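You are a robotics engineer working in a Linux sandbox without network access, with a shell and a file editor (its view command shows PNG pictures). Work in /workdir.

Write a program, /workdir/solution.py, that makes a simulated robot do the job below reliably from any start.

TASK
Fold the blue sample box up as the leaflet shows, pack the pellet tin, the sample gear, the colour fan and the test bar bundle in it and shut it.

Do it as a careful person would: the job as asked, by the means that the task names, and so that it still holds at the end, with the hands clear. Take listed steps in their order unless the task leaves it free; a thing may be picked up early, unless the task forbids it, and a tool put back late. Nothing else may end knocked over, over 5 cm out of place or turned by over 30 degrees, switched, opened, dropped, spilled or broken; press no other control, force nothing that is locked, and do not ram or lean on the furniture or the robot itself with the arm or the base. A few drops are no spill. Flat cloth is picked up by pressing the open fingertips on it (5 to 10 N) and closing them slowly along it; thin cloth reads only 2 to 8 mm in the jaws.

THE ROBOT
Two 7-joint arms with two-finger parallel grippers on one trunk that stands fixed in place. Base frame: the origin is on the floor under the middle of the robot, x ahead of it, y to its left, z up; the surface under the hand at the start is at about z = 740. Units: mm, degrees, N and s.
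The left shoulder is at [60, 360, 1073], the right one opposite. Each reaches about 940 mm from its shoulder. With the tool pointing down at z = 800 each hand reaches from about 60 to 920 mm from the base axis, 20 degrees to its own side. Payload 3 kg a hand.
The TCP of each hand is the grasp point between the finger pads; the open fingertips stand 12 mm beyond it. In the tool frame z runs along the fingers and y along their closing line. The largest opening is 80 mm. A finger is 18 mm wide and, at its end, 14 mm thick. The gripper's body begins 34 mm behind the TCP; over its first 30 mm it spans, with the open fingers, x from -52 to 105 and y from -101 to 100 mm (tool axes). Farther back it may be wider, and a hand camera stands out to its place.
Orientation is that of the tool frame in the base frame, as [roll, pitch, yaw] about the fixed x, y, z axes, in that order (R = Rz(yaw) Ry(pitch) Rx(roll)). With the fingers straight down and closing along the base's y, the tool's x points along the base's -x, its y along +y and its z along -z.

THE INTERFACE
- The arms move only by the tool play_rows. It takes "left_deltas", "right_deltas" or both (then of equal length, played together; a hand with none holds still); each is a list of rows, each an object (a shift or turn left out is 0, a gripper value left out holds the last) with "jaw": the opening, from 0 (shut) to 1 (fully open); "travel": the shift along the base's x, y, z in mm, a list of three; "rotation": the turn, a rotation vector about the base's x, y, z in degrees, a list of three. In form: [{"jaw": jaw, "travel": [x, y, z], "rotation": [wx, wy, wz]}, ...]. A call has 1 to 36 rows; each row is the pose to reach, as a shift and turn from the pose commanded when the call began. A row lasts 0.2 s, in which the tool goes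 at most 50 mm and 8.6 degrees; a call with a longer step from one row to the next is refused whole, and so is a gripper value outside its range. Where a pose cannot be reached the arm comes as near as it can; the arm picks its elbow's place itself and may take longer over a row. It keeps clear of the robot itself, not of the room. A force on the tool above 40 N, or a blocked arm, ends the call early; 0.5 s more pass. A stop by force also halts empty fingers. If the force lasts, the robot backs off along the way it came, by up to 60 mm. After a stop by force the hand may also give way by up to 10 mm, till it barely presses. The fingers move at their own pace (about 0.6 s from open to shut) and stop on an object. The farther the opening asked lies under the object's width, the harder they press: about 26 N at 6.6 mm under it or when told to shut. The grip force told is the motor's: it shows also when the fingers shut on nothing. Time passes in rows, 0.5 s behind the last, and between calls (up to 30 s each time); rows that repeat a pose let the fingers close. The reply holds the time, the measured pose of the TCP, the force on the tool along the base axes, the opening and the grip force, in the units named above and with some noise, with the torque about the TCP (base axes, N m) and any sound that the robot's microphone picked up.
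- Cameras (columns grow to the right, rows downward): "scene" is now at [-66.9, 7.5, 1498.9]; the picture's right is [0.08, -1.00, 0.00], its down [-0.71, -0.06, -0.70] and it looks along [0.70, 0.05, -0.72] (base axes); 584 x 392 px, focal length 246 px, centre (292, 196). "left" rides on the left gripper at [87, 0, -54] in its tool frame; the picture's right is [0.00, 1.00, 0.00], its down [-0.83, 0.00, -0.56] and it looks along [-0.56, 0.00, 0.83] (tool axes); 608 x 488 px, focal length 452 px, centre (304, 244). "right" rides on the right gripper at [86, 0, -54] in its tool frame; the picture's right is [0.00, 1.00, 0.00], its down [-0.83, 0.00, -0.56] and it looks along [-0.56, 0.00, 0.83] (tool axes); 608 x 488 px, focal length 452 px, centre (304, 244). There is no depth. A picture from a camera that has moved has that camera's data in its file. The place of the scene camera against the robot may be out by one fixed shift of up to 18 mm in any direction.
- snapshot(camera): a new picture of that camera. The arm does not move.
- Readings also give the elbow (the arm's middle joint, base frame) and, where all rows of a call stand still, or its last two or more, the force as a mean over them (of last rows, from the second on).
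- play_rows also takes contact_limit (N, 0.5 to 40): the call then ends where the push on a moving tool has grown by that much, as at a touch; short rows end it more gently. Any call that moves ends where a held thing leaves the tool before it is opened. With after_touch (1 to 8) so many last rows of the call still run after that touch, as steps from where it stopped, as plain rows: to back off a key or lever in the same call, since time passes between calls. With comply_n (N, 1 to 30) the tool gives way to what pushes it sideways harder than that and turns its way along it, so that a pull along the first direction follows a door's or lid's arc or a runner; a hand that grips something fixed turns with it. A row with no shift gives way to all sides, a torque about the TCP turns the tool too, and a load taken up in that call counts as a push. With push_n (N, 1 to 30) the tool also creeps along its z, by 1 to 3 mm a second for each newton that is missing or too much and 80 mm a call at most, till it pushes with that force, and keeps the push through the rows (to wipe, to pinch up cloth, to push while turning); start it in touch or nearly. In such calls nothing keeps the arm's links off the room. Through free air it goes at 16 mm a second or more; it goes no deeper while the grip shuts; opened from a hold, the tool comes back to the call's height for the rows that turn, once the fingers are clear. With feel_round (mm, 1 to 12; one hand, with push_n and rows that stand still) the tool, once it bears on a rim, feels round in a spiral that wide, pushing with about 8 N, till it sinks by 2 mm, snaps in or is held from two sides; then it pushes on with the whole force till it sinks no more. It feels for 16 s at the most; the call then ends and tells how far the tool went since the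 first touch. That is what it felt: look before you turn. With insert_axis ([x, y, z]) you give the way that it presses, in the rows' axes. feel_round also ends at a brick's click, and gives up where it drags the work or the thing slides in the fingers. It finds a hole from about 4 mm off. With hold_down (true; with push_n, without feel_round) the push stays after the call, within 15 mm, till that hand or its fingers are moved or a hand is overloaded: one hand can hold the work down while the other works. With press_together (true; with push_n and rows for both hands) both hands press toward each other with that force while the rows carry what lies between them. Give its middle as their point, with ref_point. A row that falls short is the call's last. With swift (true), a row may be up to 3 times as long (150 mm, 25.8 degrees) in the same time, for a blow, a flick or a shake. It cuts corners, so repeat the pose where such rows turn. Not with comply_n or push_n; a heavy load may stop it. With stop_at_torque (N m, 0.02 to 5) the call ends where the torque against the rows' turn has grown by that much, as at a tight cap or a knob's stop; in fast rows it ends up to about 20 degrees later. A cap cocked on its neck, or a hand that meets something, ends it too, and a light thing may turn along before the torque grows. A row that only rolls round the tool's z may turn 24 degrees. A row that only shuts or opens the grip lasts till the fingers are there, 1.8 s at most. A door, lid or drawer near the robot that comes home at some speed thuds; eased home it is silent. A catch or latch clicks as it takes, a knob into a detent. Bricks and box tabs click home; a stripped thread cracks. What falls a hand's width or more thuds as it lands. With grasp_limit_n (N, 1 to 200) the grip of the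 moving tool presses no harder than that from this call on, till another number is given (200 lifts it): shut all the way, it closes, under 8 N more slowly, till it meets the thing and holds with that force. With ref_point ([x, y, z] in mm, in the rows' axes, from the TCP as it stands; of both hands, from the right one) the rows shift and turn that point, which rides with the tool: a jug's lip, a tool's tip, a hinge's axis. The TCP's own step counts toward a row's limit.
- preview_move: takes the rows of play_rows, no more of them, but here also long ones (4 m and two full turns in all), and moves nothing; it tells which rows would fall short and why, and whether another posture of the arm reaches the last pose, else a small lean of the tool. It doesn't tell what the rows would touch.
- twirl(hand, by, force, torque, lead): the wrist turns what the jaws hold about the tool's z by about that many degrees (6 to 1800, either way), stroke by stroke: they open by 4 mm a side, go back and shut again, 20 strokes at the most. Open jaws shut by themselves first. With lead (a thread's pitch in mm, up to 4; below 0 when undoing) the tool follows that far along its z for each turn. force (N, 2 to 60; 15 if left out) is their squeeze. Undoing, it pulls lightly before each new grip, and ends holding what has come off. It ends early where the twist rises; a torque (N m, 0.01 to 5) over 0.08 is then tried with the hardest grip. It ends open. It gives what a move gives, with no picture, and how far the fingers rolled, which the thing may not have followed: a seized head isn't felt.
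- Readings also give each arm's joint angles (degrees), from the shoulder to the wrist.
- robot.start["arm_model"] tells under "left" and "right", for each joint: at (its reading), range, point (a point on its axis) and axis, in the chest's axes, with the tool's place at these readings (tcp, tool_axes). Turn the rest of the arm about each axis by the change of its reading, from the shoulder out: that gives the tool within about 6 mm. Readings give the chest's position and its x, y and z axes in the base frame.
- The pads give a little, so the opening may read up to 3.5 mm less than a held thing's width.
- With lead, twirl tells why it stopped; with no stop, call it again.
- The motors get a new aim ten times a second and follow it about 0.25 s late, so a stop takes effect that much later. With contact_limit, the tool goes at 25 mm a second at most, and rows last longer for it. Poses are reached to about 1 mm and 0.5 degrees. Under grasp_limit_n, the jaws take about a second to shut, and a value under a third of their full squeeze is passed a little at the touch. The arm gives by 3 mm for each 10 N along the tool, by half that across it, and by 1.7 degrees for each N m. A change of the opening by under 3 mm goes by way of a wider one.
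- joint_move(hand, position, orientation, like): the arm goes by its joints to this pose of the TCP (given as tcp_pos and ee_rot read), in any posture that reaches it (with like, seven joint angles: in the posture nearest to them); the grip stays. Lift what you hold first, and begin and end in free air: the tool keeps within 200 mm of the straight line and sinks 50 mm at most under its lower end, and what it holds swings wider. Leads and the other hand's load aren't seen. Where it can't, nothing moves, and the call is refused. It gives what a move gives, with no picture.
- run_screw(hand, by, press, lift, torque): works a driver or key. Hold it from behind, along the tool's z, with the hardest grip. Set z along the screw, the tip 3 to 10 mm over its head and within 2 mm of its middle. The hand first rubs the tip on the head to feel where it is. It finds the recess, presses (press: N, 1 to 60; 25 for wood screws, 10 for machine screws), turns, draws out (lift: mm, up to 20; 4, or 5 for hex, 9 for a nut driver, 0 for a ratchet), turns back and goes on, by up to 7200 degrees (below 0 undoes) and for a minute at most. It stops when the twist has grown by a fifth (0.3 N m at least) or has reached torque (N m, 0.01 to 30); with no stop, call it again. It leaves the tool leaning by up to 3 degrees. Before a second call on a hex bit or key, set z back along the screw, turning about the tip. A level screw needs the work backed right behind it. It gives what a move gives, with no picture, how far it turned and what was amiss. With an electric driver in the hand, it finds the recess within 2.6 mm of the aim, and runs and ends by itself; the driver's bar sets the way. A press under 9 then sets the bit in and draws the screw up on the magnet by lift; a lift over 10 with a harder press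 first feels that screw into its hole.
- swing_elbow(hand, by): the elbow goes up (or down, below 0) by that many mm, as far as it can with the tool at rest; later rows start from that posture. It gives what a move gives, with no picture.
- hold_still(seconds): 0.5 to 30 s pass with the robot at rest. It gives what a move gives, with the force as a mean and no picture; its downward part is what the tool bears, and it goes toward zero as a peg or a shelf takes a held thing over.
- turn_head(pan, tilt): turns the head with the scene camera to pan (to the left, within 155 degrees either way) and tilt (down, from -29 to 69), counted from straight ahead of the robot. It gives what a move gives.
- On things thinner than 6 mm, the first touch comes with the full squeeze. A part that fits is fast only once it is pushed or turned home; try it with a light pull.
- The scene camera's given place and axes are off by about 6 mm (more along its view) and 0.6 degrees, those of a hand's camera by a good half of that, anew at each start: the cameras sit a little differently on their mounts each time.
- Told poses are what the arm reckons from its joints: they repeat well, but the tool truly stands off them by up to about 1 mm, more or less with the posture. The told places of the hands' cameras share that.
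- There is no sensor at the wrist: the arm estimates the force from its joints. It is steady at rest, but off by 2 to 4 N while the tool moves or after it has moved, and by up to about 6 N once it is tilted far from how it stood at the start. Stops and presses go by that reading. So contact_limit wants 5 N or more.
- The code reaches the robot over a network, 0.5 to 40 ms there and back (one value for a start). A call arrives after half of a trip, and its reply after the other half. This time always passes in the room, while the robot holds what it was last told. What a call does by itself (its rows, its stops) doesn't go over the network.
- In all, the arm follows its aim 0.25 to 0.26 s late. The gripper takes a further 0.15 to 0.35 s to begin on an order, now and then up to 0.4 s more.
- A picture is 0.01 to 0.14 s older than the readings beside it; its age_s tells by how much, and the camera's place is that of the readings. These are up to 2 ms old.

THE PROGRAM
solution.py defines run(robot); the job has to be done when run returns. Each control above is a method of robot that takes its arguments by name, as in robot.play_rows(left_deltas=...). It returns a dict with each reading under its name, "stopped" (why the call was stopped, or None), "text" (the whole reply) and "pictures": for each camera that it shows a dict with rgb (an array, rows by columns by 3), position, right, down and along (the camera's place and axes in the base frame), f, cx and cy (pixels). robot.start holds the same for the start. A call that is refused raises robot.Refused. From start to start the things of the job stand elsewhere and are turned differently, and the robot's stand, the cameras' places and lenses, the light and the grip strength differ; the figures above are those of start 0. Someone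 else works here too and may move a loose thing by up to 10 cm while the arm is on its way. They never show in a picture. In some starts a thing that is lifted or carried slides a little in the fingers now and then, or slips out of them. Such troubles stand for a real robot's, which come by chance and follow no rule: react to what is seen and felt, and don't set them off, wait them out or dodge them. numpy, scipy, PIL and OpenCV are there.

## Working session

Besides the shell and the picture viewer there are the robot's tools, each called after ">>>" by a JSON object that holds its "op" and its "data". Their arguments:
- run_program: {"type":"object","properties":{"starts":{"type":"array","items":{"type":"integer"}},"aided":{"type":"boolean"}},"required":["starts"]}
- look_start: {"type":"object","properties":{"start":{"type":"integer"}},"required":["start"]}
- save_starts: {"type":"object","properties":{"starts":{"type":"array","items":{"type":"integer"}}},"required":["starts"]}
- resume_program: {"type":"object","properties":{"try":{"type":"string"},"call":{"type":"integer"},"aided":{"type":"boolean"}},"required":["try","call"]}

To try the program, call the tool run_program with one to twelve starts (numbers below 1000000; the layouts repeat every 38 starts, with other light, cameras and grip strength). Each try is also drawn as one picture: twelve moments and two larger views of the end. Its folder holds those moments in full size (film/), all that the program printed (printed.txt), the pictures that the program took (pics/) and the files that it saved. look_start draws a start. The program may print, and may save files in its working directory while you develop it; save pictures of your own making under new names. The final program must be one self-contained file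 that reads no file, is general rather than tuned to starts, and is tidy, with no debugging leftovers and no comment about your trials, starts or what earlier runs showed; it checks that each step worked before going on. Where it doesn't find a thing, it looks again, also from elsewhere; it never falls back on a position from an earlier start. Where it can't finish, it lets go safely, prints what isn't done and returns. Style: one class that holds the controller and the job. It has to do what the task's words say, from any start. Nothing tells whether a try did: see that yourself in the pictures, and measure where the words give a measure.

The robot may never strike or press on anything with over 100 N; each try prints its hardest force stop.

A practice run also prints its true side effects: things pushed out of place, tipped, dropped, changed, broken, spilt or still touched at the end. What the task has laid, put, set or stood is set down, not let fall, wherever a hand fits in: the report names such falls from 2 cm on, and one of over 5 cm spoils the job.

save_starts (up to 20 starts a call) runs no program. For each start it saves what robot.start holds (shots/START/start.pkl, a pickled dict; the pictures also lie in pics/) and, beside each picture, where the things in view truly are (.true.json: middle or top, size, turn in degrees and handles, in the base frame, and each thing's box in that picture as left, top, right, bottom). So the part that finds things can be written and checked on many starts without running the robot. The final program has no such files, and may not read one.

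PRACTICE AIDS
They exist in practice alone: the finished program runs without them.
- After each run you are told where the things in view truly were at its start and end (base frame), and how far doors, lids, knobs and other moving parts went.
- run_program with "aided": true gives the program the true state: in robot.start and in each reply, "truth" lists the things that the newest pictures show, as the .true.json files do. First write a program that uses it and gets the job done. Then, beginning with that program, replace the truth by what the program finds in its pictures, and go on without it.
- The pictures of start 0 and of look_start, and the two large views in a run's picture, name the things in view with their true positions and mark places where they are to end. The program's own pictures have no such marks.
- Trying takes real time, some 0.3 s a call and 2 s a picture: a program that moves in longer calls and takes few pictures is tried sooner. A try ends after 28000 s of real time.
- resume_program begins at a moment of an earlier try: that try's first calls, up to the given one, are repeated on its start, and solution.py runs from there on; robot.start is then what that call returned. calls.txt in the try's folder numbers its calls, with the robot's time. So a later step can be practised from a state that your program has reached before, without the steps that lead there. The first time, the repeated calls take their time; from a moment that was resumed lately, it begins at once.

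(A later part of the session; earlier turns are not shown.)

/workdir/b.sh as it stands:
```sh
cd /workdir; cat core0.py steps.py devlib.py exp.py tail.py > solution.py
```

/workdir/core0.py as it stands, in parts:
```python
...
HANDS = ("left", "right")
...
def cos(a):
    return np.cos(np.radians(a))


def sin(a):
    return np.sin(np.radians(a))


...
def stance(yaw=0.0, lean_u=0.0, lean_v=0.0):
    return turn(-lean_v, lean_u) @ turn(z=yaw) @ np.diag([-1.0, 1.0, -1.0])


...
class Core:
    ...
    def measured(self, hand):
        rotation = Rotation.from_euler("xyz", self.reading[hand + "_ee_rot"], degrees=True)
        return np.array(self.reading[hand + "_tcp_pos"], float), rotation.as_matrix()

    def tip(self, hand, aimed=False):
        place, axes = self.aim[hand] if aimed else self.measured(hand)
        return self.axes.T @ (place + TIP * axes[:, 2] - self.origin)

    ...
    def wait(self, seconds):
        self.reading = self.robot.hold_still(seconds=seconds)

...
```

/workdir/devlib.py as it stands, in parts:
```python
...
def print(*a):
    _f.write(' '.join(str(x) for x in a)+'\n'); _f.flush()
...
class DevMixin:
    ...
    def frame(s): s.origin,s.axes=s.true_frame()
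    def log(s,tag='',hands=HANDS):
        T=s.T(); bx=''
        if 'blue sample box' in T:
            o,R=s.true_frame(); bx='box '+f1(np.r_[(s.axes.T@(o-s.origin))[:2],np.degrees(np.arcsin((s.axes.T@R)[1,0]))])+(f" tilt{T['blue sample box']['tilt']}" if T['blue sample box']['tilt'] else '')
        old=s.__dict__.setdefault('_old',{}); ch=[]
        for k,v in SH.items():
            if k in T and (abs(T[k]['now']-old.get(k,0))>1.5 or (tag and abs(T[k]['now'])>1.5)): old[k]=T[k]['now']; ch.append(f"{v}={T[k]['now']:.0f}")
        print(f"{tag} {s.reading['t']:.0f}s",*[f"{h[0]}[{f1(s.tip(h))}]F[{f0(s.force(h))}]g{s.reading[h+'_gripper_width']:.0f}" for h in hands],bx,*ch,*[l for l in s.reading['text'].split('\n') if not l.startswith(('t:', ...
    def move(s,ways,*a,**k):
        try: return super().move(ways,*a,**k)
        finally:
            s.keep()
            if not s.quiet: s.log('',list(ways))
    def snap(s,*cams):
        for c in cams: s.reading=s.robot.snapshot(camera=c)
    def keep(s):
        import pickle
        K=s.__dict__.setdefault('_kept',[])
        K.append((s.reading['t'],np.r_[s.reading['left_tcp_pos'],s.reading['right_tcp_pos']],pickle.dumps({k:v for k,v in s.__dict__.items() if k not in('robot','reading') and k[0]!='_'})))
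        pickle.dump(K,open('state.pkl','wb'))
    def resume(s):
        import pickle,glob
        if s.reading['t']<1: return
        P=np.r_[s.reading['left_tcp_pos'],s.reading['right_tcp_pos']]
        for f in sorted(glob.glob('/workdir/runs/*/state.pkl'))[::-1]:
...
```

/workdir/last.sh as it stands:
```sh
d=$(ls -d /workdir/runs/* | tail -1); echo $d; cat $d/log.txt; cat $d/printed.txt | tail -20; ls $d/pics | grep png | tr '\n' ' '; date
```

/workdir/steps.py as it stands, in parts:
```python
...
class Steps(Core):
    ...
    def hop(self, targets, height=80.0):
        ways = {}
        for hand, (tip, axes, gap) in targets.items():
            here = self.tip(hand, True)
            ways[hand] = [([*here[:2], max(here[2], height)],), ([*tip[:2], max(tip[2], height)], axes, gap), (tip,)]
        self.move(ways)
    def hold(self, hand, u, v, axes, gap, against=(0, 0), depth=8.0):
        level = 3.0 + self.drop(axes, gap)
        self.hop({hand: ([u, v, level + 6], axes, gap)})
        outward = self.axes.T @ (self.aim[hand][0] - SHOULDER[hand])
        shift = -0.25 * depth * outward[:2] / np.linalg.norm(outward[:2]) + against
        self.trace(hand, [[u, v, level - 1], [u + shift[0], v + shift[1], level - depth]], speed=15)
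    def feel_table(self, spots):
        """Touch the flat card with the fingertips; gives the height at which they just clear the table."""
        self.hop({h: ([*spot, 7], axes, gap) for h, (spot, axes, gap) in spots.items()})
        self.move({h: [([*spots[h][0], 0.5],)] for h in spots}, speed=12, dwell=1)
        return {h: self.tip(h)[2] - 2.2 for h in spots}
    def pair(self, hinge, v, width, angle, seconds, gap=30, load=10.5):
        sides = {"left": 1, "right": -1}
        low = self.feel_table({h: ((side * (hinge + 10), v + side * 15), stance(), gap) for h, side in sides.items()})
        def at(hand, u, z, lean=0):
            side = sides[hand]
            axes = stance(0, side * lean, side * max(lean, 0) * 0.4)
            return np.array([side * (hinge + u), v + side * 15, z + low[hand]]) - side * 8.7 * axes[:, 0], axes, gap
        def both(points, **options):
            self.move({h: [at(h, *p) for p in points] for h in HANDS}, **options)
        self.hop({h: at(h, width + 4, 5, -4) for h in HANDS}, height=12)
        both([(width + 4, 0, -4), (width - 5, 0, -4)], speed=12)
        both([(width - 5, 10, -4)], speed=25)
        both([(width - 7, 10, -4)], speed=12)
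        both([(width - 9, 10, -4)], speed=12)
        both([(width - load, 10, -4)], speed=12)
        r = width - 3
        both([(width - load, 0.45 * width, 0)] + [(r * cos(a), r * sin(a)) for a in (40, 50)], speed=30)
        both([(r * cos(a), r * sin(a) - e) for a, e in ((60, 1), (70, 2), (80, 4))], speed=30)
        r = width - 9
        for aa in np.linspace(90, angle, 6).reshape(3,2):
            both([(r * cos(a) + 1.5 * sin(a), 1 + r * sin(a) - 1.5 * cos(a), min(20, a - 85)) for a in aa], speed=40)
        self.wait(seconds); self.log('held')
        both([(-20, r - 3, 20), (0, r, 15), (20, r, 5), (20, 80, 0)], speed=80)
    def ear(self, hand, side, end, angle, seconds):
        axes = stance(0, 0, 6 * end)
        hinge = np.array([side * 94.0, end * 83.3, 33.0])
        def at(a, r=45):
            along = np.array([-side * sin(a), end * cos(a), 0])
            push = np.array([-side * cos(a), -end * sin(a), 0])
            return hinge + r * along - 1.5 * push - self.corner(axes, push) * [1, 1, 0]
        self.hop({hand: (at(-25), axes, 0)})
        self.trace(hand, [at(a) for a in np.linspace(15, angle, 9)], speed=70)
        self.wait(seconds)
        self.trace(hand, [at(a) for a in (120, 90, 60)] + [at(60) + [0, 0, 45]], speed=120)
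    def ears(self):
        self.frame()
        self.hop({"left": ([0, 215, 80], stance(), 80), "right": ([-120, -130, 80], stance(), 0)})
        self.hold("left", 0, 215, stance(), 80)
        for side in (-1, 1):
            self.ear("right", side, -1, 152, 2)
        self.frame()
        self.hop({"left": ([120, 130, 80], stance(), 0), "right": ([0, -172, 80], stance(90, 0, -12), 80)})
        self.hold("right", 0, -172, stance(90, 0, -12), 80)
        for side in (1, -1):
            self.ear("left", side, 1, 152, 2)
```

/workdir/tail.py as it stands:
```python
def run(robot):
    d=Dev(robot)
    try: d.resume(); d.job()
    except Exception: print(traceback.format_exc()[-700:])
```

>>> {"op": "resume_program", "data": {"try": "012_start12", "call": 37, "aided": true}}

```text
start 12: the program ran to its end; ended at 109 s after 20 calls; force stops 1, the hardest at 40 N; side effects: sb box is still touched; sb box inner is still touched; picture: runs/021_start12/film.png
truly, at the start (base frame, mm): blue sample box middle [558.0, 20.0, 741.0], turned 7.0 degrees; pellet tin middle [603.0, -330.0, 749.0], turned -19.0 degrees; blue sample box inside top [558.0, 22.0, 743.0], turned 7.0 degrees; sample gear middle [857.0, -206.0, 748.0], turned -154.0 degrees; colour fan middle [733.0, 462.0, 748.0], turned 65.0 degrees; test bar bundle middle [495.0, 426.0, 748.0], turned -66.0 degrees; blue sample box left lid wing middle [425.0, 228.0, 741.0], turned to 0.0 degrees (shut 90.0, open 0.0); blue sample box left front ear middle [456.0, -105.0, 741.0], turned to -0.0 degrees (shut 90.0, open 0.0); blue sample box inner wall middle [579.0, -148.0, 741.0], turned to -0.0 degrees (shut 90.0, open 0.0); blue sample box lid middle [532.0, 238.0, 741.0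], turned to 0.0 degrees (shut 90.0, open 0.0); blue sample box lid flap middle [520.0, 340.0, 741.0], turned to 0.0 degrees (shut 90.0, open 0.0); blue sample box wall top middle [575.0, -120.0, 741.0], turned to -0.0 degrees (shut 90.0, open 0.0); blue sample box front wall middle [572.0, -91.0, 741.0], turned to -0.0 degrees (shut 90.0, open 0.0); blue sample box left back ear middle [429.0, 117.0, 741.0], turned to 0.0 degrees (shut 90.0, open 0.0); blue sample box back wall middle [545.0, 132.0, 741.0], turned to -0.0 degrees (shut 90.0, open 0.0); blue sample box right lid wing middle [637.0, 254.0, 741.0], turned to 0.0 degrees (shut 90.0, open 0.0)
truly, at the end (base frame, mm): blue sample box middle [565.0, 23.0, 741.0], turned 9.0 degrees; pellet tin middle [603.0, -330.0, 749.0], turned -19.0 degrees; blue sample box inside top [565.0, 25.0, 743.0], turned 9.0 degrees; colour fan middle [733.0, 462.0, 748.0], turned 65.0 degrees; test bar bundle middle [495.0, 426.0, 748.0], turned -66.0 degrees; blue sample box right front ear middle [650.0, -30.0, 772.0], turned to 126.7 degrees (shut 90.0, open 0.0); blue sample box wall top middle [577.0, -53.0, 794.0], turned to 44.8 degrees (shut 90.0, open 0.0); blue sample box inner wall middle [573.0, -26.0, 801.0], turned to 26.3 degrees (shut 90.0, open 0.0); blue sample box back wall middle [547.0, 134.0, 741.0], turned to 0.1 degrees (shut 90.0, open 0.0); blue sample box left back ear middle [480.0, 100.0, 773.0], turned to 77.5 degrees (shut 90.0, open 0.0); blue sample box front wall middle [578.0, -59.0, 767.0], turned to 97.5 degrees (shut 90.0, open 0.0); blue sample box right side middle [662.0, 39.0, 766.0], turned to 74.7 degrees (shut 90.0, open 0.0); blue sample box left side middle [468.0, 8.0, 766.0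], turned to 74.5 degrees (shut 90.0, open 0.0); blue sample box left front ear middle [501.0, -54.0, 772.0], turned to 126.6 degrees (shut 90.0, open 0.0); blue sample box lid middle [530.0, 240.0, 742.0], turned to -0.0 degrees (shut 90.0, open 0.0); blue sample box left lid wing middle [424.0, 226.0, 742.0], turned to 0.3 degrees (shut 90.0, open 0.0)
truly, parts that move: blue sample box left lid wing turns from 90 (shut) to 0 (open) degrees: 0 at the start, 0 to 0.3 on the way, 0.3 at the end; blue sample box left front ear turns from 90 (shut) to 0 (open) degrees: -0 at the start, -0 to 128.4 on the way, 126.6 at the end; blue sample box inner wall turns from 90 (shut) to 0 (open) degrees: -0 at the start, -0.9 to 26.5 on the way, 26.3 at the end; blue sample box lid turns from 90 (shut) to 0 (open) degrees: 0 at the start, -0.2 to 0 on the way, -0 at the end; blue sample box lid flap turns from 90 (shut) to 0 (open) degrees: 0 at the start, 0 to 0 on the way, 0 at the end; blue sample box wall top turns from 90 (shut) to 0 (open) degrees: -0 at the start, -0.1 to 46.9 on the way, 44.8 at the end; blue sample box front wall turns from 90 (shut) to 0 (open) degrees: -0 at the start, -0 to 98.7 on the way, 97.5 at the end; blue sample box left back ear turns from 90 (shut) to 0 (open) degrees: 0 at the start, 0 to 77.6 on the way, 77.5 at the end
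```

```bash
cd /workdir && ./last.sh
```

```text
/workdir/runs/021_start12
no state: resync
 77s l[482.7,131.3,90.3]F[-1,1,-1]g0 r[585.4,-151.3,8.6]F[-0,-0,0]g80 box 562.8,20.1,7.9 LS=75 LFE=79 RFE=79 LBE=78
 81s r[50.4,-212.4,5.5]F[0,0,1]g0 box 0.0,0.0,-0.0
 83s l[-19.9,50.3,15.6]F[-2,-0,1]g0 box -0.0,0.0,0.0 RS=80
 84s l[-19.4,50.2,6.7]F[-2,-0,14]g0 box -0.0,0.0,0.0
 86s r[49.6,-213.4,0.4]F[-3,-1,6]g0 box -0.0,0.0,0.0
 88s r[50.4,-207.5,0.9]F[2,-6,1]g0 box 0.3,0.8,0.1
 91s r[50.2,-168.4,80.9]F[1,-5,2]g0 box 0.2,0.9,0.2 FW=34 WT=16 IW=14
 93s r[49.8,-215.1,4.8]F[1,1,1]g0 box 0.2,0.9,0.2 FW=9 WT=-0 IW=-1
 97s r[49.7,-121.5,69.3]F[-0,-4,1]g53 box 0.8,1.8,0.5 LS=73 RS=77 LFE=88 RFE=88 FW=84 WT=8 IW=6
 99s r[49.4,-116.3,91.8]F[0,-2,-1]g53 box 0.6,1.8,0.4 tilt1 FW=86 WT=6 IW=4
 100s r[49.5,-112.5,91.2]F[-1,-3,-0]g53 box 0.7,1.8,0.4 tilt1 FW=88
 100s r[49.8,-110.8,90.4]F[-1,-2,1]g53 box 0.7,1.7,0.5 LFE=90 RFE=90 WT=8 IW=6
 101s r[49.7,-108.5,88.4]F[1,-2,0]g53 box 0.8,1.7,0.5 LFE=92 RFE=92 FW=91
 102s r[49.9,-96.7,85.8]F[-1,-3,4]g53 box 0.7,1.7,0.5 LFE=102 RFE=106 FW=94 WT=14 IW=11
 103s r[49.9,-83.2,79.2]F[0,-5,0]g53 box 0.7,1.7,0.5 LFE=112 RFE=122 FW=96 WT=27 IW=13
 105s r[49.8,-72.8,68.3]F[-0,-6,3]g53 box 0.7,1.7,0.5 LS=71 RS=75 LFE=118 RFE=130 WT=41
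 106s r[50.3,-65.1,60.2]F[-4,-5,9]g51 box 0.8,1.8,0.6 LS=73 LFE=126 RFE=134 FW=99 WT=46 IW=18
 107s r[50.7,-63.1,57.1]F[-5,-3,18]g51 box 1.3,1.8,0.7 RS=73 LFE=128 RFE=130 IW=22
 109s r[52.3,-61.2,59.8]F[3,-3,6]g51 box 2.4,2.7,1.2 LS=75 LFE=126 RFE=126 WT=45 IW=26 stopped in row 2 (right hand): the force on the tool passed its limit at 40 N (the readings are from after the stop); the commanded pose is now the measured one
RONT'); s.snap('left','right')
    ~~~~~~~^^
  File "solution.py", line 253, in front
    run(back,[p],speed=25)
    ~~~^^^^^^^^^^^^^^^^^^^
  File "solution.py", line 240, in run
    def run(f,pts,**k): s.move({'right':[f(*p) for p in pts]},**k)
                        ~~~~~~^^^^^^^^^^^^^^^^^^^^^^^^^^^^^^^^^^^^
  File "solution.py", line 209, in move
    try: return super().move(ways,*a,**k)
                ~~~~~~~~~~~~^^^^^^^^^^^^^
  File "solution.py", line 81, in move
    raise Trouble(self.reading["stopped"])
<run_path>.Trouble: stopped in row 2 (right hand): the force on the tool passed its limit at 40 N (the readings are from after the stop); the commanded pose is now the measured one

050_right.png 074_left.png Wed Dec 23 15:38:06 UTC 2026
```

```bash
cd /workdir && python3 - <<'EOF'
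s=open('steps.py').read()
a=s.index("    def pair(");b=s.index("    def ear(")
s=s[:a]+'''    def fold(self, hand, side, hinge, v, width, low, angle, seconds):
        def at(r, a, lift=0.0):
            axes = stance(0, side * min(25, a / 4))
            z = r * sin(a) + lift + np.interp(a, [0, 90, 180], [low, 1.5, 3])
            return np.array([side * (hinge + r * cos(a) + sin(a)), v, z]) - side * 8.7 * axes[:, 0], axes, 0
        self.hop({hand: at(width + 5, 0, 5)}, height=12)
        self.move({hand: [at(width + 4, 0), at(width - 6, 0)]}, speed=12)
        for aa in ((5,10,20),(30,45),(60,75),(90,),(105,),(120,),(132,angle)):
            self.move({hand: [at(width - np.interp(a, [30, 90, 120], [6, 5, 9]), a) for a in aa]}, speed=30)
        self.wait(seconds); self.log('held')
        self.move({hand: [at(width - 9, a) for a in (120, 100, 85, 70)] + [at(width - 9, 70, 40)]}, speed=80)
    def sides(self):
        low = self.feel_table({"left": ((100, 25), stance(), 0), "right": ((-80, -25), stance(), 0)})
        self.hop({"left": ([157, 25, 8], stance(), 0), "right": ([-45, -25, 12], stance(0, -15), 60)}, height=12)
        self.hold("right", -45, -25, stance(0, -15), 60, (1.5, 0), 10, height=12)
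        self.fold("left", 1, 91.5, 22, 51.5, low["left"], 142, 8)
        self.hop({"right": ([-157, -25, 8], stance(), 0)}, height=12)
        self.hold("left", 18, 25, stance(0, 25), 60, (-1.5, 0), 10)
        self.fold("right", -1, 91.5, -22, 51.5, low["right"], 142, 8)
    def front(self):
        s = self
        U = 50
        def at(d,z,gap,lean,lu,part):
            axes=stance(0,lu,-lean)
            return np.array([U,-86.5+d,z])-axes[:,1]*part, axes, gap
        def lead(d,z,gap,lean=0,lu=0): return at(d,z,gap,lean,lu,14+gap/2)
        def back(d,z,gap,lean=0,lu=0): return at(d,z,gap,lean,lu,-gap/2)
        def run(f,pts,**k): s.move({'right':[f(*p) for p in pts]},**k)
        s.hop({'right':lead(-113,5,0)})
        s.hold('left',-20,50,stance(0,12,22),0,(0,-1),11)
        run(lead,[(-113,-1.8,0)],speed=12,dwell=1)
        low=s.tip('right')[2]+0.5
        run(lead,[(-113,low+.2,0),(-113,low+.2,0),(-110,low,0),(-104.5,low,0)],speed=12)
        run(lead,[(-(104.5-a/25)*cos(a),(104.5-a/25)*sin(a)+low,0,a*.6) for a in (4,8,15,22,30,40,50)],speed=50)
        for p in ((-51,86,0,30),(-35,90,0,30),(-18,92,20,28),(2,94,40,24),(22,94,54,20),(38,88,54,15),(49,77,54,15)):
            run(lead,[p],speed=30)
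        for p in ((-9,50,54,15),(-7,42,52,15),(-6,36,48,10),(-4,30,40,5,3),(-2,24,30,0,5),(-2,18,22,0,5),(-2,18,14,0,5)):
            run(back,[p],speed=25)
        run(back,[(-1,16,9,0,3)],speed=20,dwell=1)
        for z in (12,9,6,3,0): run(back,[(-1,z,9,0,3)],speed=12,dwell=1)
        s.log('PINCH')
        run(back,[(-8.6,18,24,0,5)],dwell=3)
        run(back,[(-8.6,80,24,0,5)])
'''+s[b:]
s=s.replace("depth=8.0):","depth=8.0, height=80.0):").replace("level + 6], axes, gap)})","level + 6], axes, gap)}, height)")
s=s.replace('''self.hold("right", 0, -172, stance(90, 0, -12), 80)
''','''self.hold("right", 0, -172, stance(90, 0, -12), 80)
''').replace("1, 152, 2)","1, 148, 2)")
open('steps.py','w').write(s)
EOF
cat > exp.py <<'EOF'
class Dev(DevMixin,Steps):
    def job(s):
        s.frame()
        s.sides(); s.log('SIDES')
        s.quiet=True
        s.ears(); s.log('EARS')
        s.quiet=False
        s.frame()
        s.front(); s.log('FRONT'); s.snap('left','right')
EOF
./b.sh
```

```text
(no output)
```

>>> {"op": "run_program", "data": {"starts": [12], "aided": true}}

```text
start 12: the program ran to its end; ended at 140 s after 69 calls; force stops 1, the hardest at 44 N; side effects: sb box is still touched; sb box front is still touched; sb box roll is still touched; sb box inner is still touched; picture: runs/022_start12/film.png
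truly, at the start (base frame, mm): blue sample box middle [558.0, 20.0, 741.0], turned 7.0 degrees; pellet tin middle [603.0, -330.0, 749.0], turned -19.0 degrees; blue sample box inside top [558.0, 22.0, 743.0], turned 7.0 degrees; sample gear middle [857.0, -206.0, 748.0], turned -154.0 degrees; colour fan middle [733.0, 462.0, 748.0], turned 65.0 degrees; test bar bundle middle [495.0, 426.0, 748.0], turned -66.0 degrees; blue sample box left lid wing middle [425.0, 228.0, 741.0], turned to 0.0 degrees (shut 90.0, open 0.0); blue sample box left front ear middle [456.0, -105.0, 741.0], turned to -0.0 degrees (shut 90.0, open 0.0); blue sample box inner wall middle [579.0, -148.0, 741.0], turned to -0.0 degrees (shut 90.0, open 0.0); blue sample box lid middle [532.0, 238.0, 741.0], turned to 0.0 degrees (shut 90.0, open 0.0); blue sample box lid flap middle [520.0, 340.0, 741.0], turned to 0.0 degrees (shut 90.0, open 0.0); blue sample box wall top middle [575.0, -120.0, 741.0], turned to -0.0 degrees (shut 90.0, open 0.0); blue sample box front wall middle [572.0, -91.0, 741.0], turned to -0.0 degrees (shut 90.0, open 0.0); blue sample box left back ear middle [429.0, 117.0, 741.0], turned to 0.0 degrees (shut 90.0, open 0.0); blue sample box back wall middle [545.0, 132.0, 741.0], turned to -0.0 degrees (shut 90.0, open 0.0); blue sample box right lid wing middle [637.0, 254.0, 741.0], turned to 0.0 degrees (shut 90.0, open 0.0)
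truly, at the end (base frame, mm): blue sample box middle [561.0, 23.0, 741.0], turned 9.0 degrees; pellet tin middle [603.0, -330.0, 749.0], turned -19.0 degrees; blue sample box inside top [560.0, 25.0, 743.0], turned 9.0 degrees; colour fan middle [733.0, 462.0, 748.0], turned 65.0 degrees; test bar bundle middle [495.0, 426.0, 748.0], turned -66.0 degrees; blue sample box inner wall middle [573.0, -55.0, 817.0], turned to 1.5 degrees (shut 90.0, open 0.0); blue sample box wall top middle [575.0, -71.0, 794.0], turned to 46.6 degrees (shut 90.0, open 0.0); blue sample box back wall middle [543.0, 134.0, 741.0], turned to 0.0 degrees (shut 90.0, open 0.0); blue sample box front wall middle [575.0, -68.0, 767.0], turned to 77.5 degrees (shut 90.0, open 0.0); blue sample box right front ear middle [693.0, -70.0, 742.0], turned to 0.0 degrees (shut 90.0, open 0.0); blue sample box left side middle [445.0, 6.0, 742.0], turned to 1.5 degrees (shut 90.0, open 0.0); blue sample box left back ear middle [428.0, 116.0, 742.0], turned to 0.0 degrees (shut 90.0, open 0.0); blue sample box right side middle [676.0, 41.0, 742.0], turned to 0.6 degrees (shut 90.0, open 0.0); blue sample box right back ear middle [659.0, 152.0, 742.0], turned to 0.1 degrees (shut 90.0, open 0.0); blue sample box lid middle [527.0, 240.0, 742.0], turned to -0.0 degrees (shut 90.0, open 0.0); blue sample box left front ear middle [462.0, -106.0, 742.0], turned to 0.0 degrees (shut 90.0, open 0.0)
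truly, parts that move: blue sample box left lid wing turns from 90 (shut) to 0 (open) degrees: 0 at the start, 0 to 0.1 on the way, 0.1 at the end; blue sample box left front ear turns from 90 (shut) to 0 (open) degrees: -0 at the start, -0 to -0 on the way, 0 at the end; blue sample box inner wall turns from 90 (shut) to 0 (open) degrees: -0 at the start, -0 to 14.1 on the way, 1.5 at the end; blue sample box lid turns from 90 (shut) to 0 (open) degrees: 0 at the start, -0.1 to 0 on the way, -0 at the end; blue sample box lid flap turns from 90 (shut) to 0 (open) degrees: 0 at the start, 0 to 0 on the way, 0 at the end; blue sample box wall top turns from 90 (shut) to 0 (open) degrees: -0 at the start, -0.1 to 81.3 on the way, 46.6 at the end; blue sample box front wall turns from 90 (shut) to 0 (open) degrees: -0 at the start, -0 to 78.9 on the way, 77.5 at the end; blue sample box left back ear turns from 90 (shut) to 0 (open) degrees: 0 at the start, 0 to 0 on the way, 0 at the end
```

```bash
cd /workdir && ./last.sh
```

```text
/workdir/runs/022_start12
 4s l[99.6,25.5,6.6]F[-1,-1,-1]g0 r[-79.4,-24.7,7.2]F[1,-1,-0]g0 box -0.2,-0.0,0.1
 5s l[100.1,25.1,3.2]F[-3,1,4]g0 r[-79.5,-24.9,3.3]F[-1,-2,7]g0 box -0.2,-0.0,0.1
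 7s l[156.9,25.2,8.4]F[-1,0,1]g0 r[-45.6,-24.5,12.2]F[1,-0,0]g60 box -0.2,-0.0,0.1
 8s r[-45.5,-25.0,12.0]F[1,-0,0]g60 box -0.2,-0.0,0.1
 10s r[-45.0,-24.8,5.4]F[-4,-3,24]g60 box -0.1,-0.0,0.0
 11s l[156.0,22.1,6.9]F[0,-1,2]g0 box -0.1,-0.0,0.0
 13s l[150.3,23.7,2.7]F[10,-1,-0]g0 box -0.4,0.9,0.2
 15s l[144.0,22.9,15.6]F[-2,-0,2]g0 box -0.6,1.0,0.4
 17s l[133.6,22.0,31.6]F[-3,-1,1]g0 box -0.6,1.0,0.4
 19s l[113.2,21.8,43.0]F[-1,-1,0]g0 box -0.6,1.0,0.4
 20s l[100.8,21.9,44.3]F[-1,-0,1]g0 box -0.6,1.0,0.4
 21s l[89.4,21.1,41.6]F[-1,-1,0]g0 box -0.6,1.0,0.4
 22s l[79.6,21.9,34.6]F[-0,-0,0]g0 box -0.4,1.0,0.4
 23s l[67.7,22.0,24.7]F[-1,-0,-0]g0 box -0.4,1.0,0.4
held 31s l[67.2,21.8,24.4]F[-1,-0,0]g0 r[-45.2,-24.0,5.2]F[-4,-1,22]g60 box -0.3,1.1,0.3
 34s l[115.5,22.0,77.8]F[-0,-0,-0]g0 box -0.3,1.1,0.3
 35s r[-157.0,-25.0,8.4]F[1,-1,-1]g0 box -0.4,0.9,0.3
 38s l[18.9,25.7,13.2]F[-1,1,1]g60 box -0.4,0.9,0.3
 40s l[18.9,25.7,6.4]F[1,1,21]g60 box -0.4,0.9,0.3
 41s r[-156.9,-22.0,6.8]F[-1,1,-0]g0 box -0.4,0.9,0.3
 43s r[-150.7,-22.5,1.3]F[-12,-1,4]g0 box 0.7,0.9,0.5
 44s r[-148.1,-22.6,14.3]F[-9,-2,-3]g0 box 1.5,0.8,0.7 LS=15
 46s r[-133.6,-21.8,32.7]F[0,1,-0]g0 box 2.1,0.7,0.7 LS=1
 47s r[-112.3,-22.0,42.9]F[-2,-0,1]g0 box 1.7,0.8,0.9
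 48s r[-100.4,-21.9,45.1]F[-1,-0,-0]g0 box 1.7,0.8,0.9
 49s r[-88.4,-21.7,41.5]F[1,1,-0]g0 box 1.7,0.8,0.8
 50s r[-78.8,-22.3,35.2]F[-0,1,1]g0 box 1.6,0.8,0.8
 51s r[-66.9,-22.2,25.0]F[-0,-1,0]g0 box 1.6,0.8,0.8
held 60s l[20.2,25.9,6.5]F[3,0,19]g60 r[-66.9,-22.1,25.0]F[0,0,0]g0 box 1.4,0.8,0.8
 62s r[-115.8,-21.7,79.3]F[0,-1,-1]g0 box 1.3,0.8,0.8
SIDES 62s l[20.1,25.9,6.6]F[3,1,19]g60 r[-115.8,-21.7,79.3]F[0,-1,-1]g0 box 1.3,0.8,0.8
EARS 112s l[-64.1,121.7,77.8]F[-2,0,-1]g0 r[0.1,-172.4,5.1]F[-1,1,16]g80 box -0.2,0.1,-0.0
 116s r[49.9,-213.0,5.3]F[1,0,0]g0 box 0.0,0.0,0.0
 118s l[-20.1,49.8,16.1]F[-2,1,-0]g0 box -0.0,-0.0,-0.0
 120s l[-20.7,49.4,6.7]F[-2,-2,21]g0 box -0.0,-0.0,-0.0
 121s r[50.1,-213.1,0.4]F[0,-0,4]g0 box -0.0,-0.0,-0.0
 124s r[49.8,-208.4,1.4]F[1,-7,-0]g0 box -0.0,-0.0,-0.0
 126s r[50.3,-165.6,74.0]F[1,-5,2]g0 box -0.0,0.2,0.2 FW=31 WT=21 IW=14
 128s r[50.3,-150.7,81.0]F[-0,-7,4]g0 box -0.1,0.2,0.3 FW=34 WT=32
 129s r[49.9,-133.8,84.1]F[1,-5,0]g0 box -0.1,0.2,0.3 FW=35 WT=46
 130s r[49.7,-125.8,81.8]F[-2,-5,3]g20 box -0.1,0.2,0.3 FW=42 WT=53
 131s r[49.7,-115.7,81.3]F[-3,-3,2]g40 box 0.0,0.2,0.3 FW=51 WT=58 IW=12
 132s r[49.4,-103.0,80.5]F[-0,-3,3]g54 box -0.1,0.2,0.3 FW=60 WT=62
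 134s r[49.4,-88.2,78.8]F[-1,-2,2]g54 box -0.1,0.8,0.3 FW=69 WT=63 IW=10
 135s r[49.3,-77.2,67.8]F[-1,-2,2]g54 box -0.1,0.8,0.3 FW=73 WT=74
 136s r[49.6,-68.9,58.9]F[1,-2,5]g54 box -0.1,0.8,0.3 FW=79 WT=79
 137s r[50.0,-69.9,57.9]F[-7,-5,20]g52 box -0.0,0.8,0.3 WT=81 IW=8
 139s r[52.0,-74.6,53.5]F[-7,-11,30]g49 box 0.9,1.0,0.8 FW=74 WT=48 IW=1
 140s r[53.3,-74.1,53.0]F[1,-2,2]g41 box 2.5,1.7,1.1 FW=78 stopped in row 2 (right hand): the force on the tool passed its limit at 44 N (the readings are from after the stop); the commanded pose is now the measured one
RONT'); s.snap('left','right')
    ~~~~~~~^^
  File "solution.py", line 166, in front
    run(back,[p],speed=25)
    ~~~^^^^^^^^^^^^^^^^^^^
  File "solution.py", line 156, in run
    def run(f,pts,**k): s.move({'right':[f(*p) for p in pts]},**k)
                        ~~~~~~^^^^^^^^^^^^^^^^^^^^^^^^^^^^^^^^^^^^
  File "solution.py", line 229, in move
    try: return super().move(ways,*a,**k)
                ~~~~~~~~~~~~^^^^^^^^^^^^^
  File "solution.py", line 81, in move
    raise Trouble(self.reading["stopped"])
<run_path>.Trouble: stopped in row 2 (right hand): the force on the tool passed its limit at 44 N (the readings are from after the stop); the commanded pose is now the measured one

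000_left.png 000_right.png 000_scene.png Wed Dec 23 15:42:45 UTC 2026
```

```bash
cd /workdir && python3 - <<'EOF'
s=open('devlib.py').read()
s=s.replace("""        pickle.dump(K,open('state.pkl','wb'))
""","""        pickle.dump(K,open('state.pkl','wb'))
        D=s.__dict__.setdefault('_D',[])
        for h in HANDS: D.append(dict(t=s.reading['t'],h=h,aim=s.aim[h],meas=s.measured(h),q=s.reading[h+'_joint angles'],F=s.reading[h+'_force'],T=s.reading[h+'_wrist_torque']))
        pickle.dump(D,open('D.pkl','wb'))
""")
open('devlib.py','w').write(s)
EOF
cp exp.py exp_all.py; cat > exp.py <<'EOF'
class Dev(DevMixin,Steps):
    def job(s):
        s.frame()
        L=stance(-90,2.5)
        low = s.feel_table({"left": ((100, 25), stance(), 0)})['left']
        def at(r,a,lift=0):
            return np.array([91.5+r*cos(a),22,r*sin(a)+low+lift])-40*L[:,1],L,80
        s.hop({'left':at(56,0,6)},height=20)
        s.hold("right", -55, -25, stance(0, -15), 60, (2, 0), 11)
        s.move({'left':[at(56,0,0.3)]},speed=12,dwell=1)
        s.move({'left':[at(51.5,0,0.3),at(47,0,-1.5)]},speed=12,dwell=1)
        for a in (5,10,15,20,25,30,40): s.move({'left':[at(47,a,-1)]},speed=25,dwell=1)
        s.snap('left')
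        s.hop({'left':([0,200,40],stance(),0)})
        s.hold('left',0,200,stance(),0,depth=10)
        A={h:s.tip(h,True) for h in HANDS}
        for d in ((2,0),(4,0),(0,0),(-3,0),(0,0),(0,3),(0,0),(0,-3),(0,0)):
            s.move({'left':[(A['left']+[d[0],d[1],0],)],'right':[(A['right']-[d[0],d[1],0],)]},speed=12,dwell=3)
        s.move({h:[(A[h]+[-20,0,4],)] for h in HANDS},speed=20,dwell=2)
        s.move({h:[(A[h]+[-20,40,4],)] for h in HANDS},speed=30,dwell=2)
        s.move({h:[(A[h]+[20,80,4],)] for h in HANDS},speed=40,dwell=2)
        s.move({h:[(A[h]+[20,80,40],)] for h in HANDS},speed=40,dwell=2)
EOF
./b.sh
```

```text
(no output)
```

>>> {"op": "run_program", "data": {"starts": [12], "aided": true}}

```text
start 12: the program ran to its end; ended at 44 s after 28 calls; force stops 1, the hardest at 40 N; side effects: sb box is still touched; sb box lid is still touched; picture: runs/023_start12/film.png
truly, at the start (base frame, mm): blue sample box middle [558.0, 20.0, 741.0], turned 7.0 degrees; pellet tin middle [603.0, -330.0, 749.0], turned -19.0 degrees; blue sample box inside top [558.0, 22.0, 743.0], turned 7.0 degrees; sample gear middle [857.0, -206.0, 748.0], turned -154.0 degrees; colour fan middle [733.0, 462.0, 748.0], turned 65.0 degrees; test bar bundle middle [495.0, 426.0, 748.0], turned -66.0 degrees; blue sample box left lid wing middle [425.0, 228.0, 741.0], turned to 0.0 degrees (shut 90.0, open 0.0); blue sample box left front ear middle [456.0, -105.0, 741.0], turned to -0.0 degrees (shut 90.0, open 0.0); blue sample box inner wall middle [579.0, -148.0, 741.0], turned to -0.0 degrees (shut 90.0, open 0.0); blue sample box lid middle [532.0, 238.0, 741.0], turned to 0.0 degrees (shut 90.0, open 0.0); blue sample box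 lid flap middle [520.0, 340.0, 741.0], turned to 0.0 degrees (shut 90.0, open 0.0); blue sample box wall top middle [575.0, -120.0, 741.0], turned to -0.0 degrees (shut 90.0, open 0.0); blue sample box front wall middle [572.0, -91.0, 741.0], turned to -0.0 degrees (shut 90.0, open 0.0); blue sample box left back ear middle [429.0, 117.0, 741.0], turned to 0.0 degrees (shut 90.0, open 0.0); blue sample box back wall middle [545.0, 132.0, 741.0], turned to -0.0 degrees (shut 90.0, open 0.0); blue sample box right lid wing middle [637.0, 254.0, 741.0], turned to 0.0 degrees (shut 90.0, open 0.0)
truly, at the end (base frame, mm): blue sample box middle [557.0, 20.0, 741.0], turned 7.0 degrees; pellet tin middle [603.0, -330.0, 749.0], turned -19.0 degrees; blue sample box inside top [556.0, 22.0, 743.0], turned 7.0 degrees; colour fan middle [733.0, 462.0, 748.0], turned 65.0 degrees; test bar bundle middle [495.0, 426.0, 748.0], turned -66.0 degrees; blue sample box lid middle [530.0, 238.0, 741.0], turned to -0.0 degrees (shut 90.0, open 0.0); blue sample box left side middle [440.0, 6.0, 742.0], turned to 0.1 degrees (shut 90.0, open 0.0); blue sample box back wall middle [543.0, 132.0, 741.0], turned to 0.0 degrees (shut 90.0, open 0.0); blue sample box front wall middle [570.0, -91.0, 742.0], turned to 0.0 degrees (shut 90.0, open 0.0); blue sample box left lid wing middle [423.0, 228.0, 742.0], turned to 0.3 degrees (shut 90.0, open 0.0); blue sample box lid flap middle [517.0, 340.0, 742.0], turned to 0.0 degrees (shut 90.0, open 0.0); blue sample box wall top middle [574.0, -120.0, 742.0], turned to -0.0 degrees (shut 90.0, open 0.0); blue sample box right back ear middle [659.0, 146.0, 742.0], turned to 0.0 degrees (shut 90.0, open 0.0); blue sample box left back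 ear middle [427.0, 117.0, 742.0], turned to 0.1 degrees (shut 90.0, open 0.0); blue sample box right side middle [673.0, 35.0, 742.0], turned to 1.0 degrees (shut 90.0, open 0.0); leaflet middle [912.0, 139.0, 873.0], turned -93.0 degrees
truly, parts that move: blue sample box left lid wing turns from 90 (shut) to 0 (open) degrees: 0 at the start, 0 to 0.3 on the way, 0.3 at the end; blue sample box left front ear turns from 90 (shut) to 0 (open) degrees: -0 at the start, -0 to -0 on the way, 0 at the end; blue sample box inner wall turns from 90 (shut) to 0 (open) degrees: -0 at the start, -0 to -0 on the way, -0 at the end; blue sample box lid turns from 90 (shut) to 0 (open) degrees: 0 at the start, 0 to 0 on the way, -0 at the end; blue sample box lid flap turns from 90 (shut) to 0 (open) degrees: 0 at the start, 0 to 0 on the way, 0 at the end; blue sample box wall top turns from 90 (shut) to 0 (open) degrees: -0 at the start, -0 to -0 on the way, -0 at the end; blue sample box front wall turns from 90 (shut) to 0 (open) degrees: -0 at the start, -0 to -0 on the way, 0 at the end; blue sample box left back ear turns from 90 (shut) to 0 (open) degrees: 0 at the start, 0 to 0.1 on the way, 0.1 at the end
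```

```bash
cd /workdir && ./last.sh
```

```text
/workdir/runs/023_start12
 3s l[99.6,24.6,6.9]F[-1,-0,1]g0 box -0.1,-0.0,0.0
 4s l[100.4,24.5,3.0]F[-3,-1,6]g0 box 0.1,-0.1,0.0
 8s l[107.3,21.9,8.8]F[-1,0,1]g80 box -0.0,-0.0,0.0
 10s r[-55.5,-25.6,11.4]F[0,1,-0]g60 box -0.1,-0.0,0.0
 12s r[-54.8,-24.2,5.3]F[-3,-2,22]g60 box 0.3,-0.1,-0.0
 14s l[106.9,22.1,3.6]F[-2,1,2]g80 box 0.3,-0.1,-0.0
 15s l[102.0,23.2,2.4]F[8,1,3]g80 box 0.1,0.7,0.1
 16s l[97.7,22.4,6.0]F[-2,1,2]g80 box 0.0,0.9,0.1
 17s l[97.7,22.6,9.7]F[-3,-0,-1]g80 box 0.0,0.9,0.1
 18s l[96.6,22.6,13.8]F[-1,-1,-0]g80 box 0.0,0.9,0.1
 19s l[95.2,22.6,17.6]F[-1,-1,-1]g80 box 0.0,0.9,0.1
 20s l[93.7,22.5,21.4]F[-3,-1,0]g80 box 0.0,0.9,0.1
 21s l[92.2,22.4,25.5]F[-2,1,1]g80 box 0.0,0.9,0.1
 22s l[87.7,22.3,31.9]F[-1,0,-0]g80 box 0.0,0.9,0.1
 26s l[-0.2,200.5,39.9]F[0,-1,-1]g0 box 0.1,0.9,0.2
 27s l[-0.5,200.6,9.6]F[-2,-0,1]g0 box 0.2,0.8,0.2
 29s l[-0.4,200.7,2.8]F[-3,4,23]g0 box 0.2,0.8,0.2
 31s l[-0.5,200.7,2.8]F[-9,3,25]g0 r[-54.8,-24.0,5.3]F[1,-2,22]g60 box 0.2,0.8,0.2
 32s l[-0.4,200.6,2.8]F[-14,3,27]g0 r[-54.9,-24.0,5.4]F[7,-1,20]g60 box 0.3,0.8,0.1
 34s l[-0.4,200.6,2.8]F[-3,5,23]g0 r[-54.9,-24.0,5.3]F[-0,-3,23]g60 box 0.3,0.8,0.1
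 35s l[-0.4,200.6,2.9]F[5,4,20]g0 r[-54.8,-24.0,5.3]F[-9,-3,25]g60 box 0.3,0.8,0.1
 37s l[-0.4,200.6,2.8]F[-3,4,23]g0 r[-54.8,-24.0,5.3]F[-4,-3,25]g60 box 0.4,0.8,0.2
 38s l[-0.3,200.7,2.8]F[-3,-3,22]g0 r[-54.8,-24.0,5.3]F[-3,4,23]g60 box 0.4,0.8,0.2
 40s l[-0.4,200.6,2.8]F[-3,4,23]g0 r[-54.8,-24.0,5.3]F[-2,-2,24]g60 box 0.4,0.8,0.2
 41s l[-0.4,200.7,2.8]F[-4,12,24]g0 r[-54.8,-24.0,5.3]F[-4,-8,25]g60 box 0.4,0.8,0.2
 43s l[-0.4,200.6,2.8]F[-4,5,23]g0 r[-54.8,-24.0,5.3]F[-2,-1,23]g60 box 0.4,0.8,0.2
 44s l[-0.8,199.9,3.5]F[-2,0,0]g3 r[-55.1,-24.4,5.6]F[1,0,1]g60 box -1.6,0.2,0.1 stopped in row 3 (left hand): the force on the tool passed its limit at 40 N (the readings are from after the stop); the commanded pose is now the measured one
Traceback (most recent call last):
  File "solution.py", line 278, in run
    try: d.resume(); d.job()
                     ~~~~~^^
  File "solution.py", line 272, in job
    s.move({h:[(A[h]+[-20,0,4],)] for h in HANDS},speed=20,dwell=2)
    ~~~~~~^^^^^^^^^^^^^^^^^^^^^^^^^^^^^^^^^^^^^^^^^^^^^^^^^^^^^^^^^
  File "solution.py", line 229, in move
    try: return super().move(ways,*a,**k)
                ~~~~~~~~~~~~^^^^^^^^^^^^^
  File "solution.py", line 81, in move
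    raise Trouble(self.reading["stopped"])
<run_path>.Trouble: stopped in row 3 (left hand): the force on the tool passed its limit at 40 N (the readings are from after the stop); the commanded pose is now the measured one

000_left.png 000_right.png 000_scene.png 018_left.png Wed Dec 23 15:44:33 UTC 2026
```

```bash
cd /workdir && cp runs/023_start12/D.pkl D23.pkl; cat > exp.py <<'EOF'
class Dev(DevMixin,Steps):
    def job(s):
        for depth,speed,D in ((1.5,20,(-20,0)),(1.5,40,(0,40)),(1.5,40,(30,0)),(3,20,(-20,0)),(3,40,(0,-40)),(3,40,(20,0)),(5,20,(-20,0))):
            s.frame()
            try:
                low=s.feel_table({'left':((0,220),stance(),60),'right':((0,-90),stance(),60)})
                A={'left':np.array([0,220,low['left']+2.2-depth]),'right':np.array([0,-90,low['right']+2.2-depth])}
                s.move({h:[(A[h],)] for h in HANDS},speed=12,dwell=2)
                s.move({h:[(A[h]+[*D,0],)] for h in HANDS},speed=speed,dwell=2)
            except Trouble as e: print('TROUBLE',depth,speed,D)
            s.quiet=True
            s.move({h:[(s.tip(h,True)+[0,0,10],)] for h in HANDS},speed=40)
            s.quiet=False
EOF
sed -i 's/self.hop({h: (\[\*spot, 7\], axes, gap) for h, (spot, axes, gap) in spots.items()})/self.hop({h: ([*spot, 7], axes, gap) for h, (spot, axes, gap) in spots.items()}, 30)/' steps.py; ./b.sh
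```

```text
(no output)
```

>>> {"op": "run_program", "data": {"starts": [12], "aided": true}}

```text
start 12: the program ran to its end; ended at 47 s after 35 calls; force stops 2, the hardest at 40 N; side effects: none; picture: runs/024_start12/film.png
truly, at the start (base frame, mm): blue sample box middle [558.0, 20.0, 741.0], turned 7.0 degrees; pellet tin middle [603.0, -330.0, 749.0], turned -19.0 degrees; blue sample box inside top [558.0, 22.0, 743.0], turned 7.0 degrees; sample gear middle [857.0, -206.0, 748.0], turned -154.0 degrees; colour fan middle [733.0, 462.0, 748.0], turned 65.0 degrees; test bar bundle middle [495.0, 426.0, 748.0], turned -66.0 degrees; blue sample box left lid wing middle [425.0, 228.0, 741.0], turned to 0.0 degrees (shut 90.0, open 0.0); blue sample box left front ear middle [456.0, -105.0, 741.0], turned to -0.0 degrees (shut 90.0, open 0.0); blue sample box inner wall middle [579.0, -148.0, 741.0], turned to -0.0 degrees (shut 90.0, open 0.0); blue sample box lid middle [532.0, 238.0, 741.0], turned to 0.0 degrees (shut 90.0, open 0.0); blue sample box lid flap middle [520.0, 340.0, 741.0], turned to 0.0 degrees (shut 90.0, open 0.0); blue sample box wall top middle [575.0, -120.0, 741.0], turned to -0.0 degrees (shut 90.0, open 0.0); blue sample box front wall middle [572.0, -91.0, 741.0], turned to -0.0 degrees (shut 90.0, open 0.0); blue sample box left back ear middle [429.0, 117.0, 741.0], turned to 0.0 degrees (shut 90.0, open 0.0); blue sample box back wall middle [545.0, 132.0, 741.0], turned to -0.0 degrees (shut 90.0, open 0.0); blue sample box right lid wing middle [637.0, 254.0, 741.0], turned to 0.0 degrees (shut 90.0, open 0.0)
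truly, at the end (base frame, mm): blue sample box middle [545.0, 16.0, 741.0], turned 6.0 degrees; pellet tin middle [603.0, -330.0, 749.0], turned -19.0 degrees; blue sample box inside top [544.0, 17.0, 743.0], turned 6.0 degrees; colour fan middle [733.0, 462.0, 748.0], turned 65.0 degrees; test bar bundle middle [495.0, 426.0, 748.0], turned -66.0 degrees; blue sample box lid middle [521.0, 234.0, 742.0], turned to -0.0 degrees (shut 90.0, open 0.0); blue sample box front wall middle [557.0, -96.0, 741.0], turned to -0.0 degrees (shut 90.0, open 0.0); blue sample box wall top middle [560.0, -125.0, 742.0], turned to 0.4 degrees (shut 90.0, open 0.0); blue sample box inner wall middle [563.0, -153.0, 742.0], turned to 0.1 degrees (shut 90.0, open 0.0); blue sample box left lid wing middle [415.0, 226.0, 742.0], turned to 0.4 degrees (shut 90.0, open 0.0); blue sample box lid flap middle [510.0, 336.0, 742.0], turned to 0.3 degrees (shut 90.0, open 0.0); blue sample box back wall middle [533.0, 127.0, 742.0], turned to 0.0 degrees (shut 90.0, open 0.0); blue sample box right lid wing middle [627.0, 248.0, 742.0], turned to 0.2 degrees (shut 90.0, open 0.0); blue sample box left front ear middle [440.0, -109.0, 742.0], turned to 0.0 degrees (shut 90.0, open 0.0); blue sample box left side middle [428.0, 3.0, 742.0], turned to 0.1 degrees (shut 90.0, open 0.0); blue sample box right side middle [661.0, 28.0, 742.0], turned to 0.1 degrees (shut 90.0, open 0.0)
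truly, parts that move: blue sample box left lid wing turns from 90 (shut) to 0 (open) degrees: 0 at the start, 0 to 0.4 on the way, 0.4 at the end; blue sample box left front ear turns from 90 (shut) to 0 (open) degrees: -0 at the start, -0 to -0 on the way, 0 at the end; blue sample box inner wall turns from 90 (shut) to 0 (open) degrees: -0 at the start, -0 to 0.1 on the way, 0.1 at the end; blue sample box lid turns from 90 (shut) to 0 (open) degrees: 0 at the start, 0 to 0 on the way, -0 at the end; blue sample box lid flap turns from 90 (shut) to 0 (open) degrees: 0 at the start, 0 to 0.3 on the way, 0.3 at the end; blue sample box wall top turns from 90 (shut) to 0 (open) degrees: -0 at the start, -0 to 0.4 on the way, 0.4 at the end; blue sample box front wall turns from 90 (shut) to 0 (open) degrees: -0 at the start, -0 to -0 on the way, -0 at the end; blue sample box left back ear turns from 90 (shut) to 0 (open) degrees: 0 at the start, 0 to 0 on the way, 0 at the end
```

```bash
cd /workdir && ./last.sh
```

```text
/workdir/runs/024_start12
 2s l[-0.2,220.1,7.3]F[-4,-0,1]g60 r[-0.4,-89.7,6.8]F[-0,1,-0]g60 box 0.0,0.0,-0.0
 4s l[-0.2,219.7,3.2]F[-4,1,8]g60 r[-0.2,-90.3,3.4]F[-4,-2,8]g60 box 0.0,0.0,-0.0
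 5s l[-0.1,219.7,3.3]F[-3,1,4]g60 r[-0.0,-90.0,3.5]F[-1,-3,4]g60 box 0.0,0.0,-0.0
 7s l[-19.6,220.7,3.0]F[0,1,6]g60 r[-19.3,-89.8,3.3]F[3,-0,3]g60 box -10.2,0.2,0.2
 9s l[0.5,220.0,7.6]F[-2,-0,3]g60 r[0.2,-89.9,7.5]F[0,0,0]g60 box 0.0,0.0,0.0
 10s l[0.0,220.1,3.0]F[-3,1,10]g60 r[0.2,-90.0,3.3]F[-2,-1,7]g60 box 0.2,-0.0,-0.1
 12s l[0.0,220.1,3.0]F[-2,0,8]g60 r[0.2,-90.0,3.4]F[-1,-0,5]g60 box 0.2,-0.0,-0.1
 14s l[0.3,259.8,2.9]F[-1,-2,6]g60 r[-0.7,-49.4,3.4]F[-1,-2,6]g60 box 1.5,21.0,-0.3
 16s l[-0.2,219.7,7.1]F[-2,-1,0]g60 r[0.3,-89.9,7.5]F[-1,-1,1]g60 box 0.0,0.0,-0.0
 17s l[-0.4,219.8,3.0]F[-5,-0,7]g60 r[-0.0,-90.3,3.2]F[-3,-1,8]g60 box 0.0,0.0,-0.0
 18s l[-0.4,219.8,3.0]F[-5,-1,7]g60 r[-0.0,-90.3,3.3]F[-2,-0,7]g60 box 0.1,0.0,0.0
 20s l[21.9,220.7,3.1]F[-2,-0,2]g60 r[22.1,-89.7,3.6]F[1,1,1]g60 box 15.3,0.2,-0.6 stopped in row 5 (right hand): the force on the tool passed its limit at 40 N (the readings are from after the stop); the commanded pose is now the measured one
TROUBLE 1.5 40 (30, 0)
 22s l[0.5,219.6,7.4]F[-1,-0,0]g60 r[-0.3,-88.8,6.9]F[-0,-1,0]g60 box 0.0,0.0,-0.0
 23s l[0.3,219.7,2.9]F[-3,2,6]g60 r[0.0,-89.5,3.1]F[-2,-1,8]g60 box 0.0,0.0,-0.0
 24s l[0.3,219.7,2.9]F[-3,2,6]g60 r[0.0,-89.5,3.1]F[-3,-2,10]g60 box 0.0,0.0,-0.0
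 26s l[-17.9,219.4,3.1]F[4,0,6]g60 r[-17.2,-89.5,3.4]F[5,-1,7]g60 box -13.4,-0.6,-0.0
 28s l[0.8,219.3,6.4]F[-2,-0,1]g60 r[-0.2,-90.1,6.8]F[1,1,1]g60 box 0.0,0.0,-0.0
 30s l[0.4,219.9,3.0]F[-4,2,7]g60 r[-0.0,-89.9,3.3]F[-2,-1,8]g60 box 0.0,0.0,-0.0
 31s l[0.4,219.9,3.0]F[-4,2,8]g60 r[-0.0,-89.9,3.3]F[-2,-1,8]g60 box 0.0,0.0,-0.0
 33s l[0.8,180.4,2.9]F[-3,4,8]g60 r[0.6,-128.4,3.3]F[1,4,10]g60 box 2.0,-23.4,-0.1
 35s l[-0.0,219.6,6.7]F[-1,0,-1]g60 r[0.3,-89.6,6.7]F[-1,0,-1]g60 box 0.0,0.0,-0.0
 37s l[1.2,219.7,3.0]F[-2,1,6]g60 r[0.3,-89.5,3.2]F[-3,-1,9]g60 box 0.0,0.0,-0.0
 38s l[1.2,219.7,3.0]F[-2,1,6]g60 r[0.3,-89.5,3.2]F[-3,-1,9]g60 box 0.0,0.0,-0.0
 39s l[11.0,219.7,3.2]F[-2,0,2]g60 r[9.3,-89.6,3.4]F[-0,2,1]g60 box 7.4,0.2,-0.2 stopped in row 3 (right hand): the force on the tool passed its limit at 40 N (the readings are from after the stop); the commanded pose is now the measured one
TROUBLE 3 40 (20, 0)
 41s l[-0.7,219.4,5.8]F[-3,2,0]g60 r[0.6,-89.7,7.0]F[0,-1,-0]g60 box 0.0,0.0,-0.0
 43s l[-0.8,219.4,3.1]F[-5,3,8]g60 r[-0.0,-89.9,3.3]F[-1,-1,7]g60 box 0.0,0.0,-0.0
 44s l[-0.8,219.4,3.0]F[-7,3,13]g60 r[-0.0,-89.9,3.3]F[-3,-3,12]g60 box 0.0,0.0,-0.0
 46s l[-16.5,219.6,3.0]F[4,0,11]g60 r[-16.6,-89.2,3.4]F[4,1,9]g60 box -13.8,0.5,-0.1
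000_left.png 000_right.png 000_scene.png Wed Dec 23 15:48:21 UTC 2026
```

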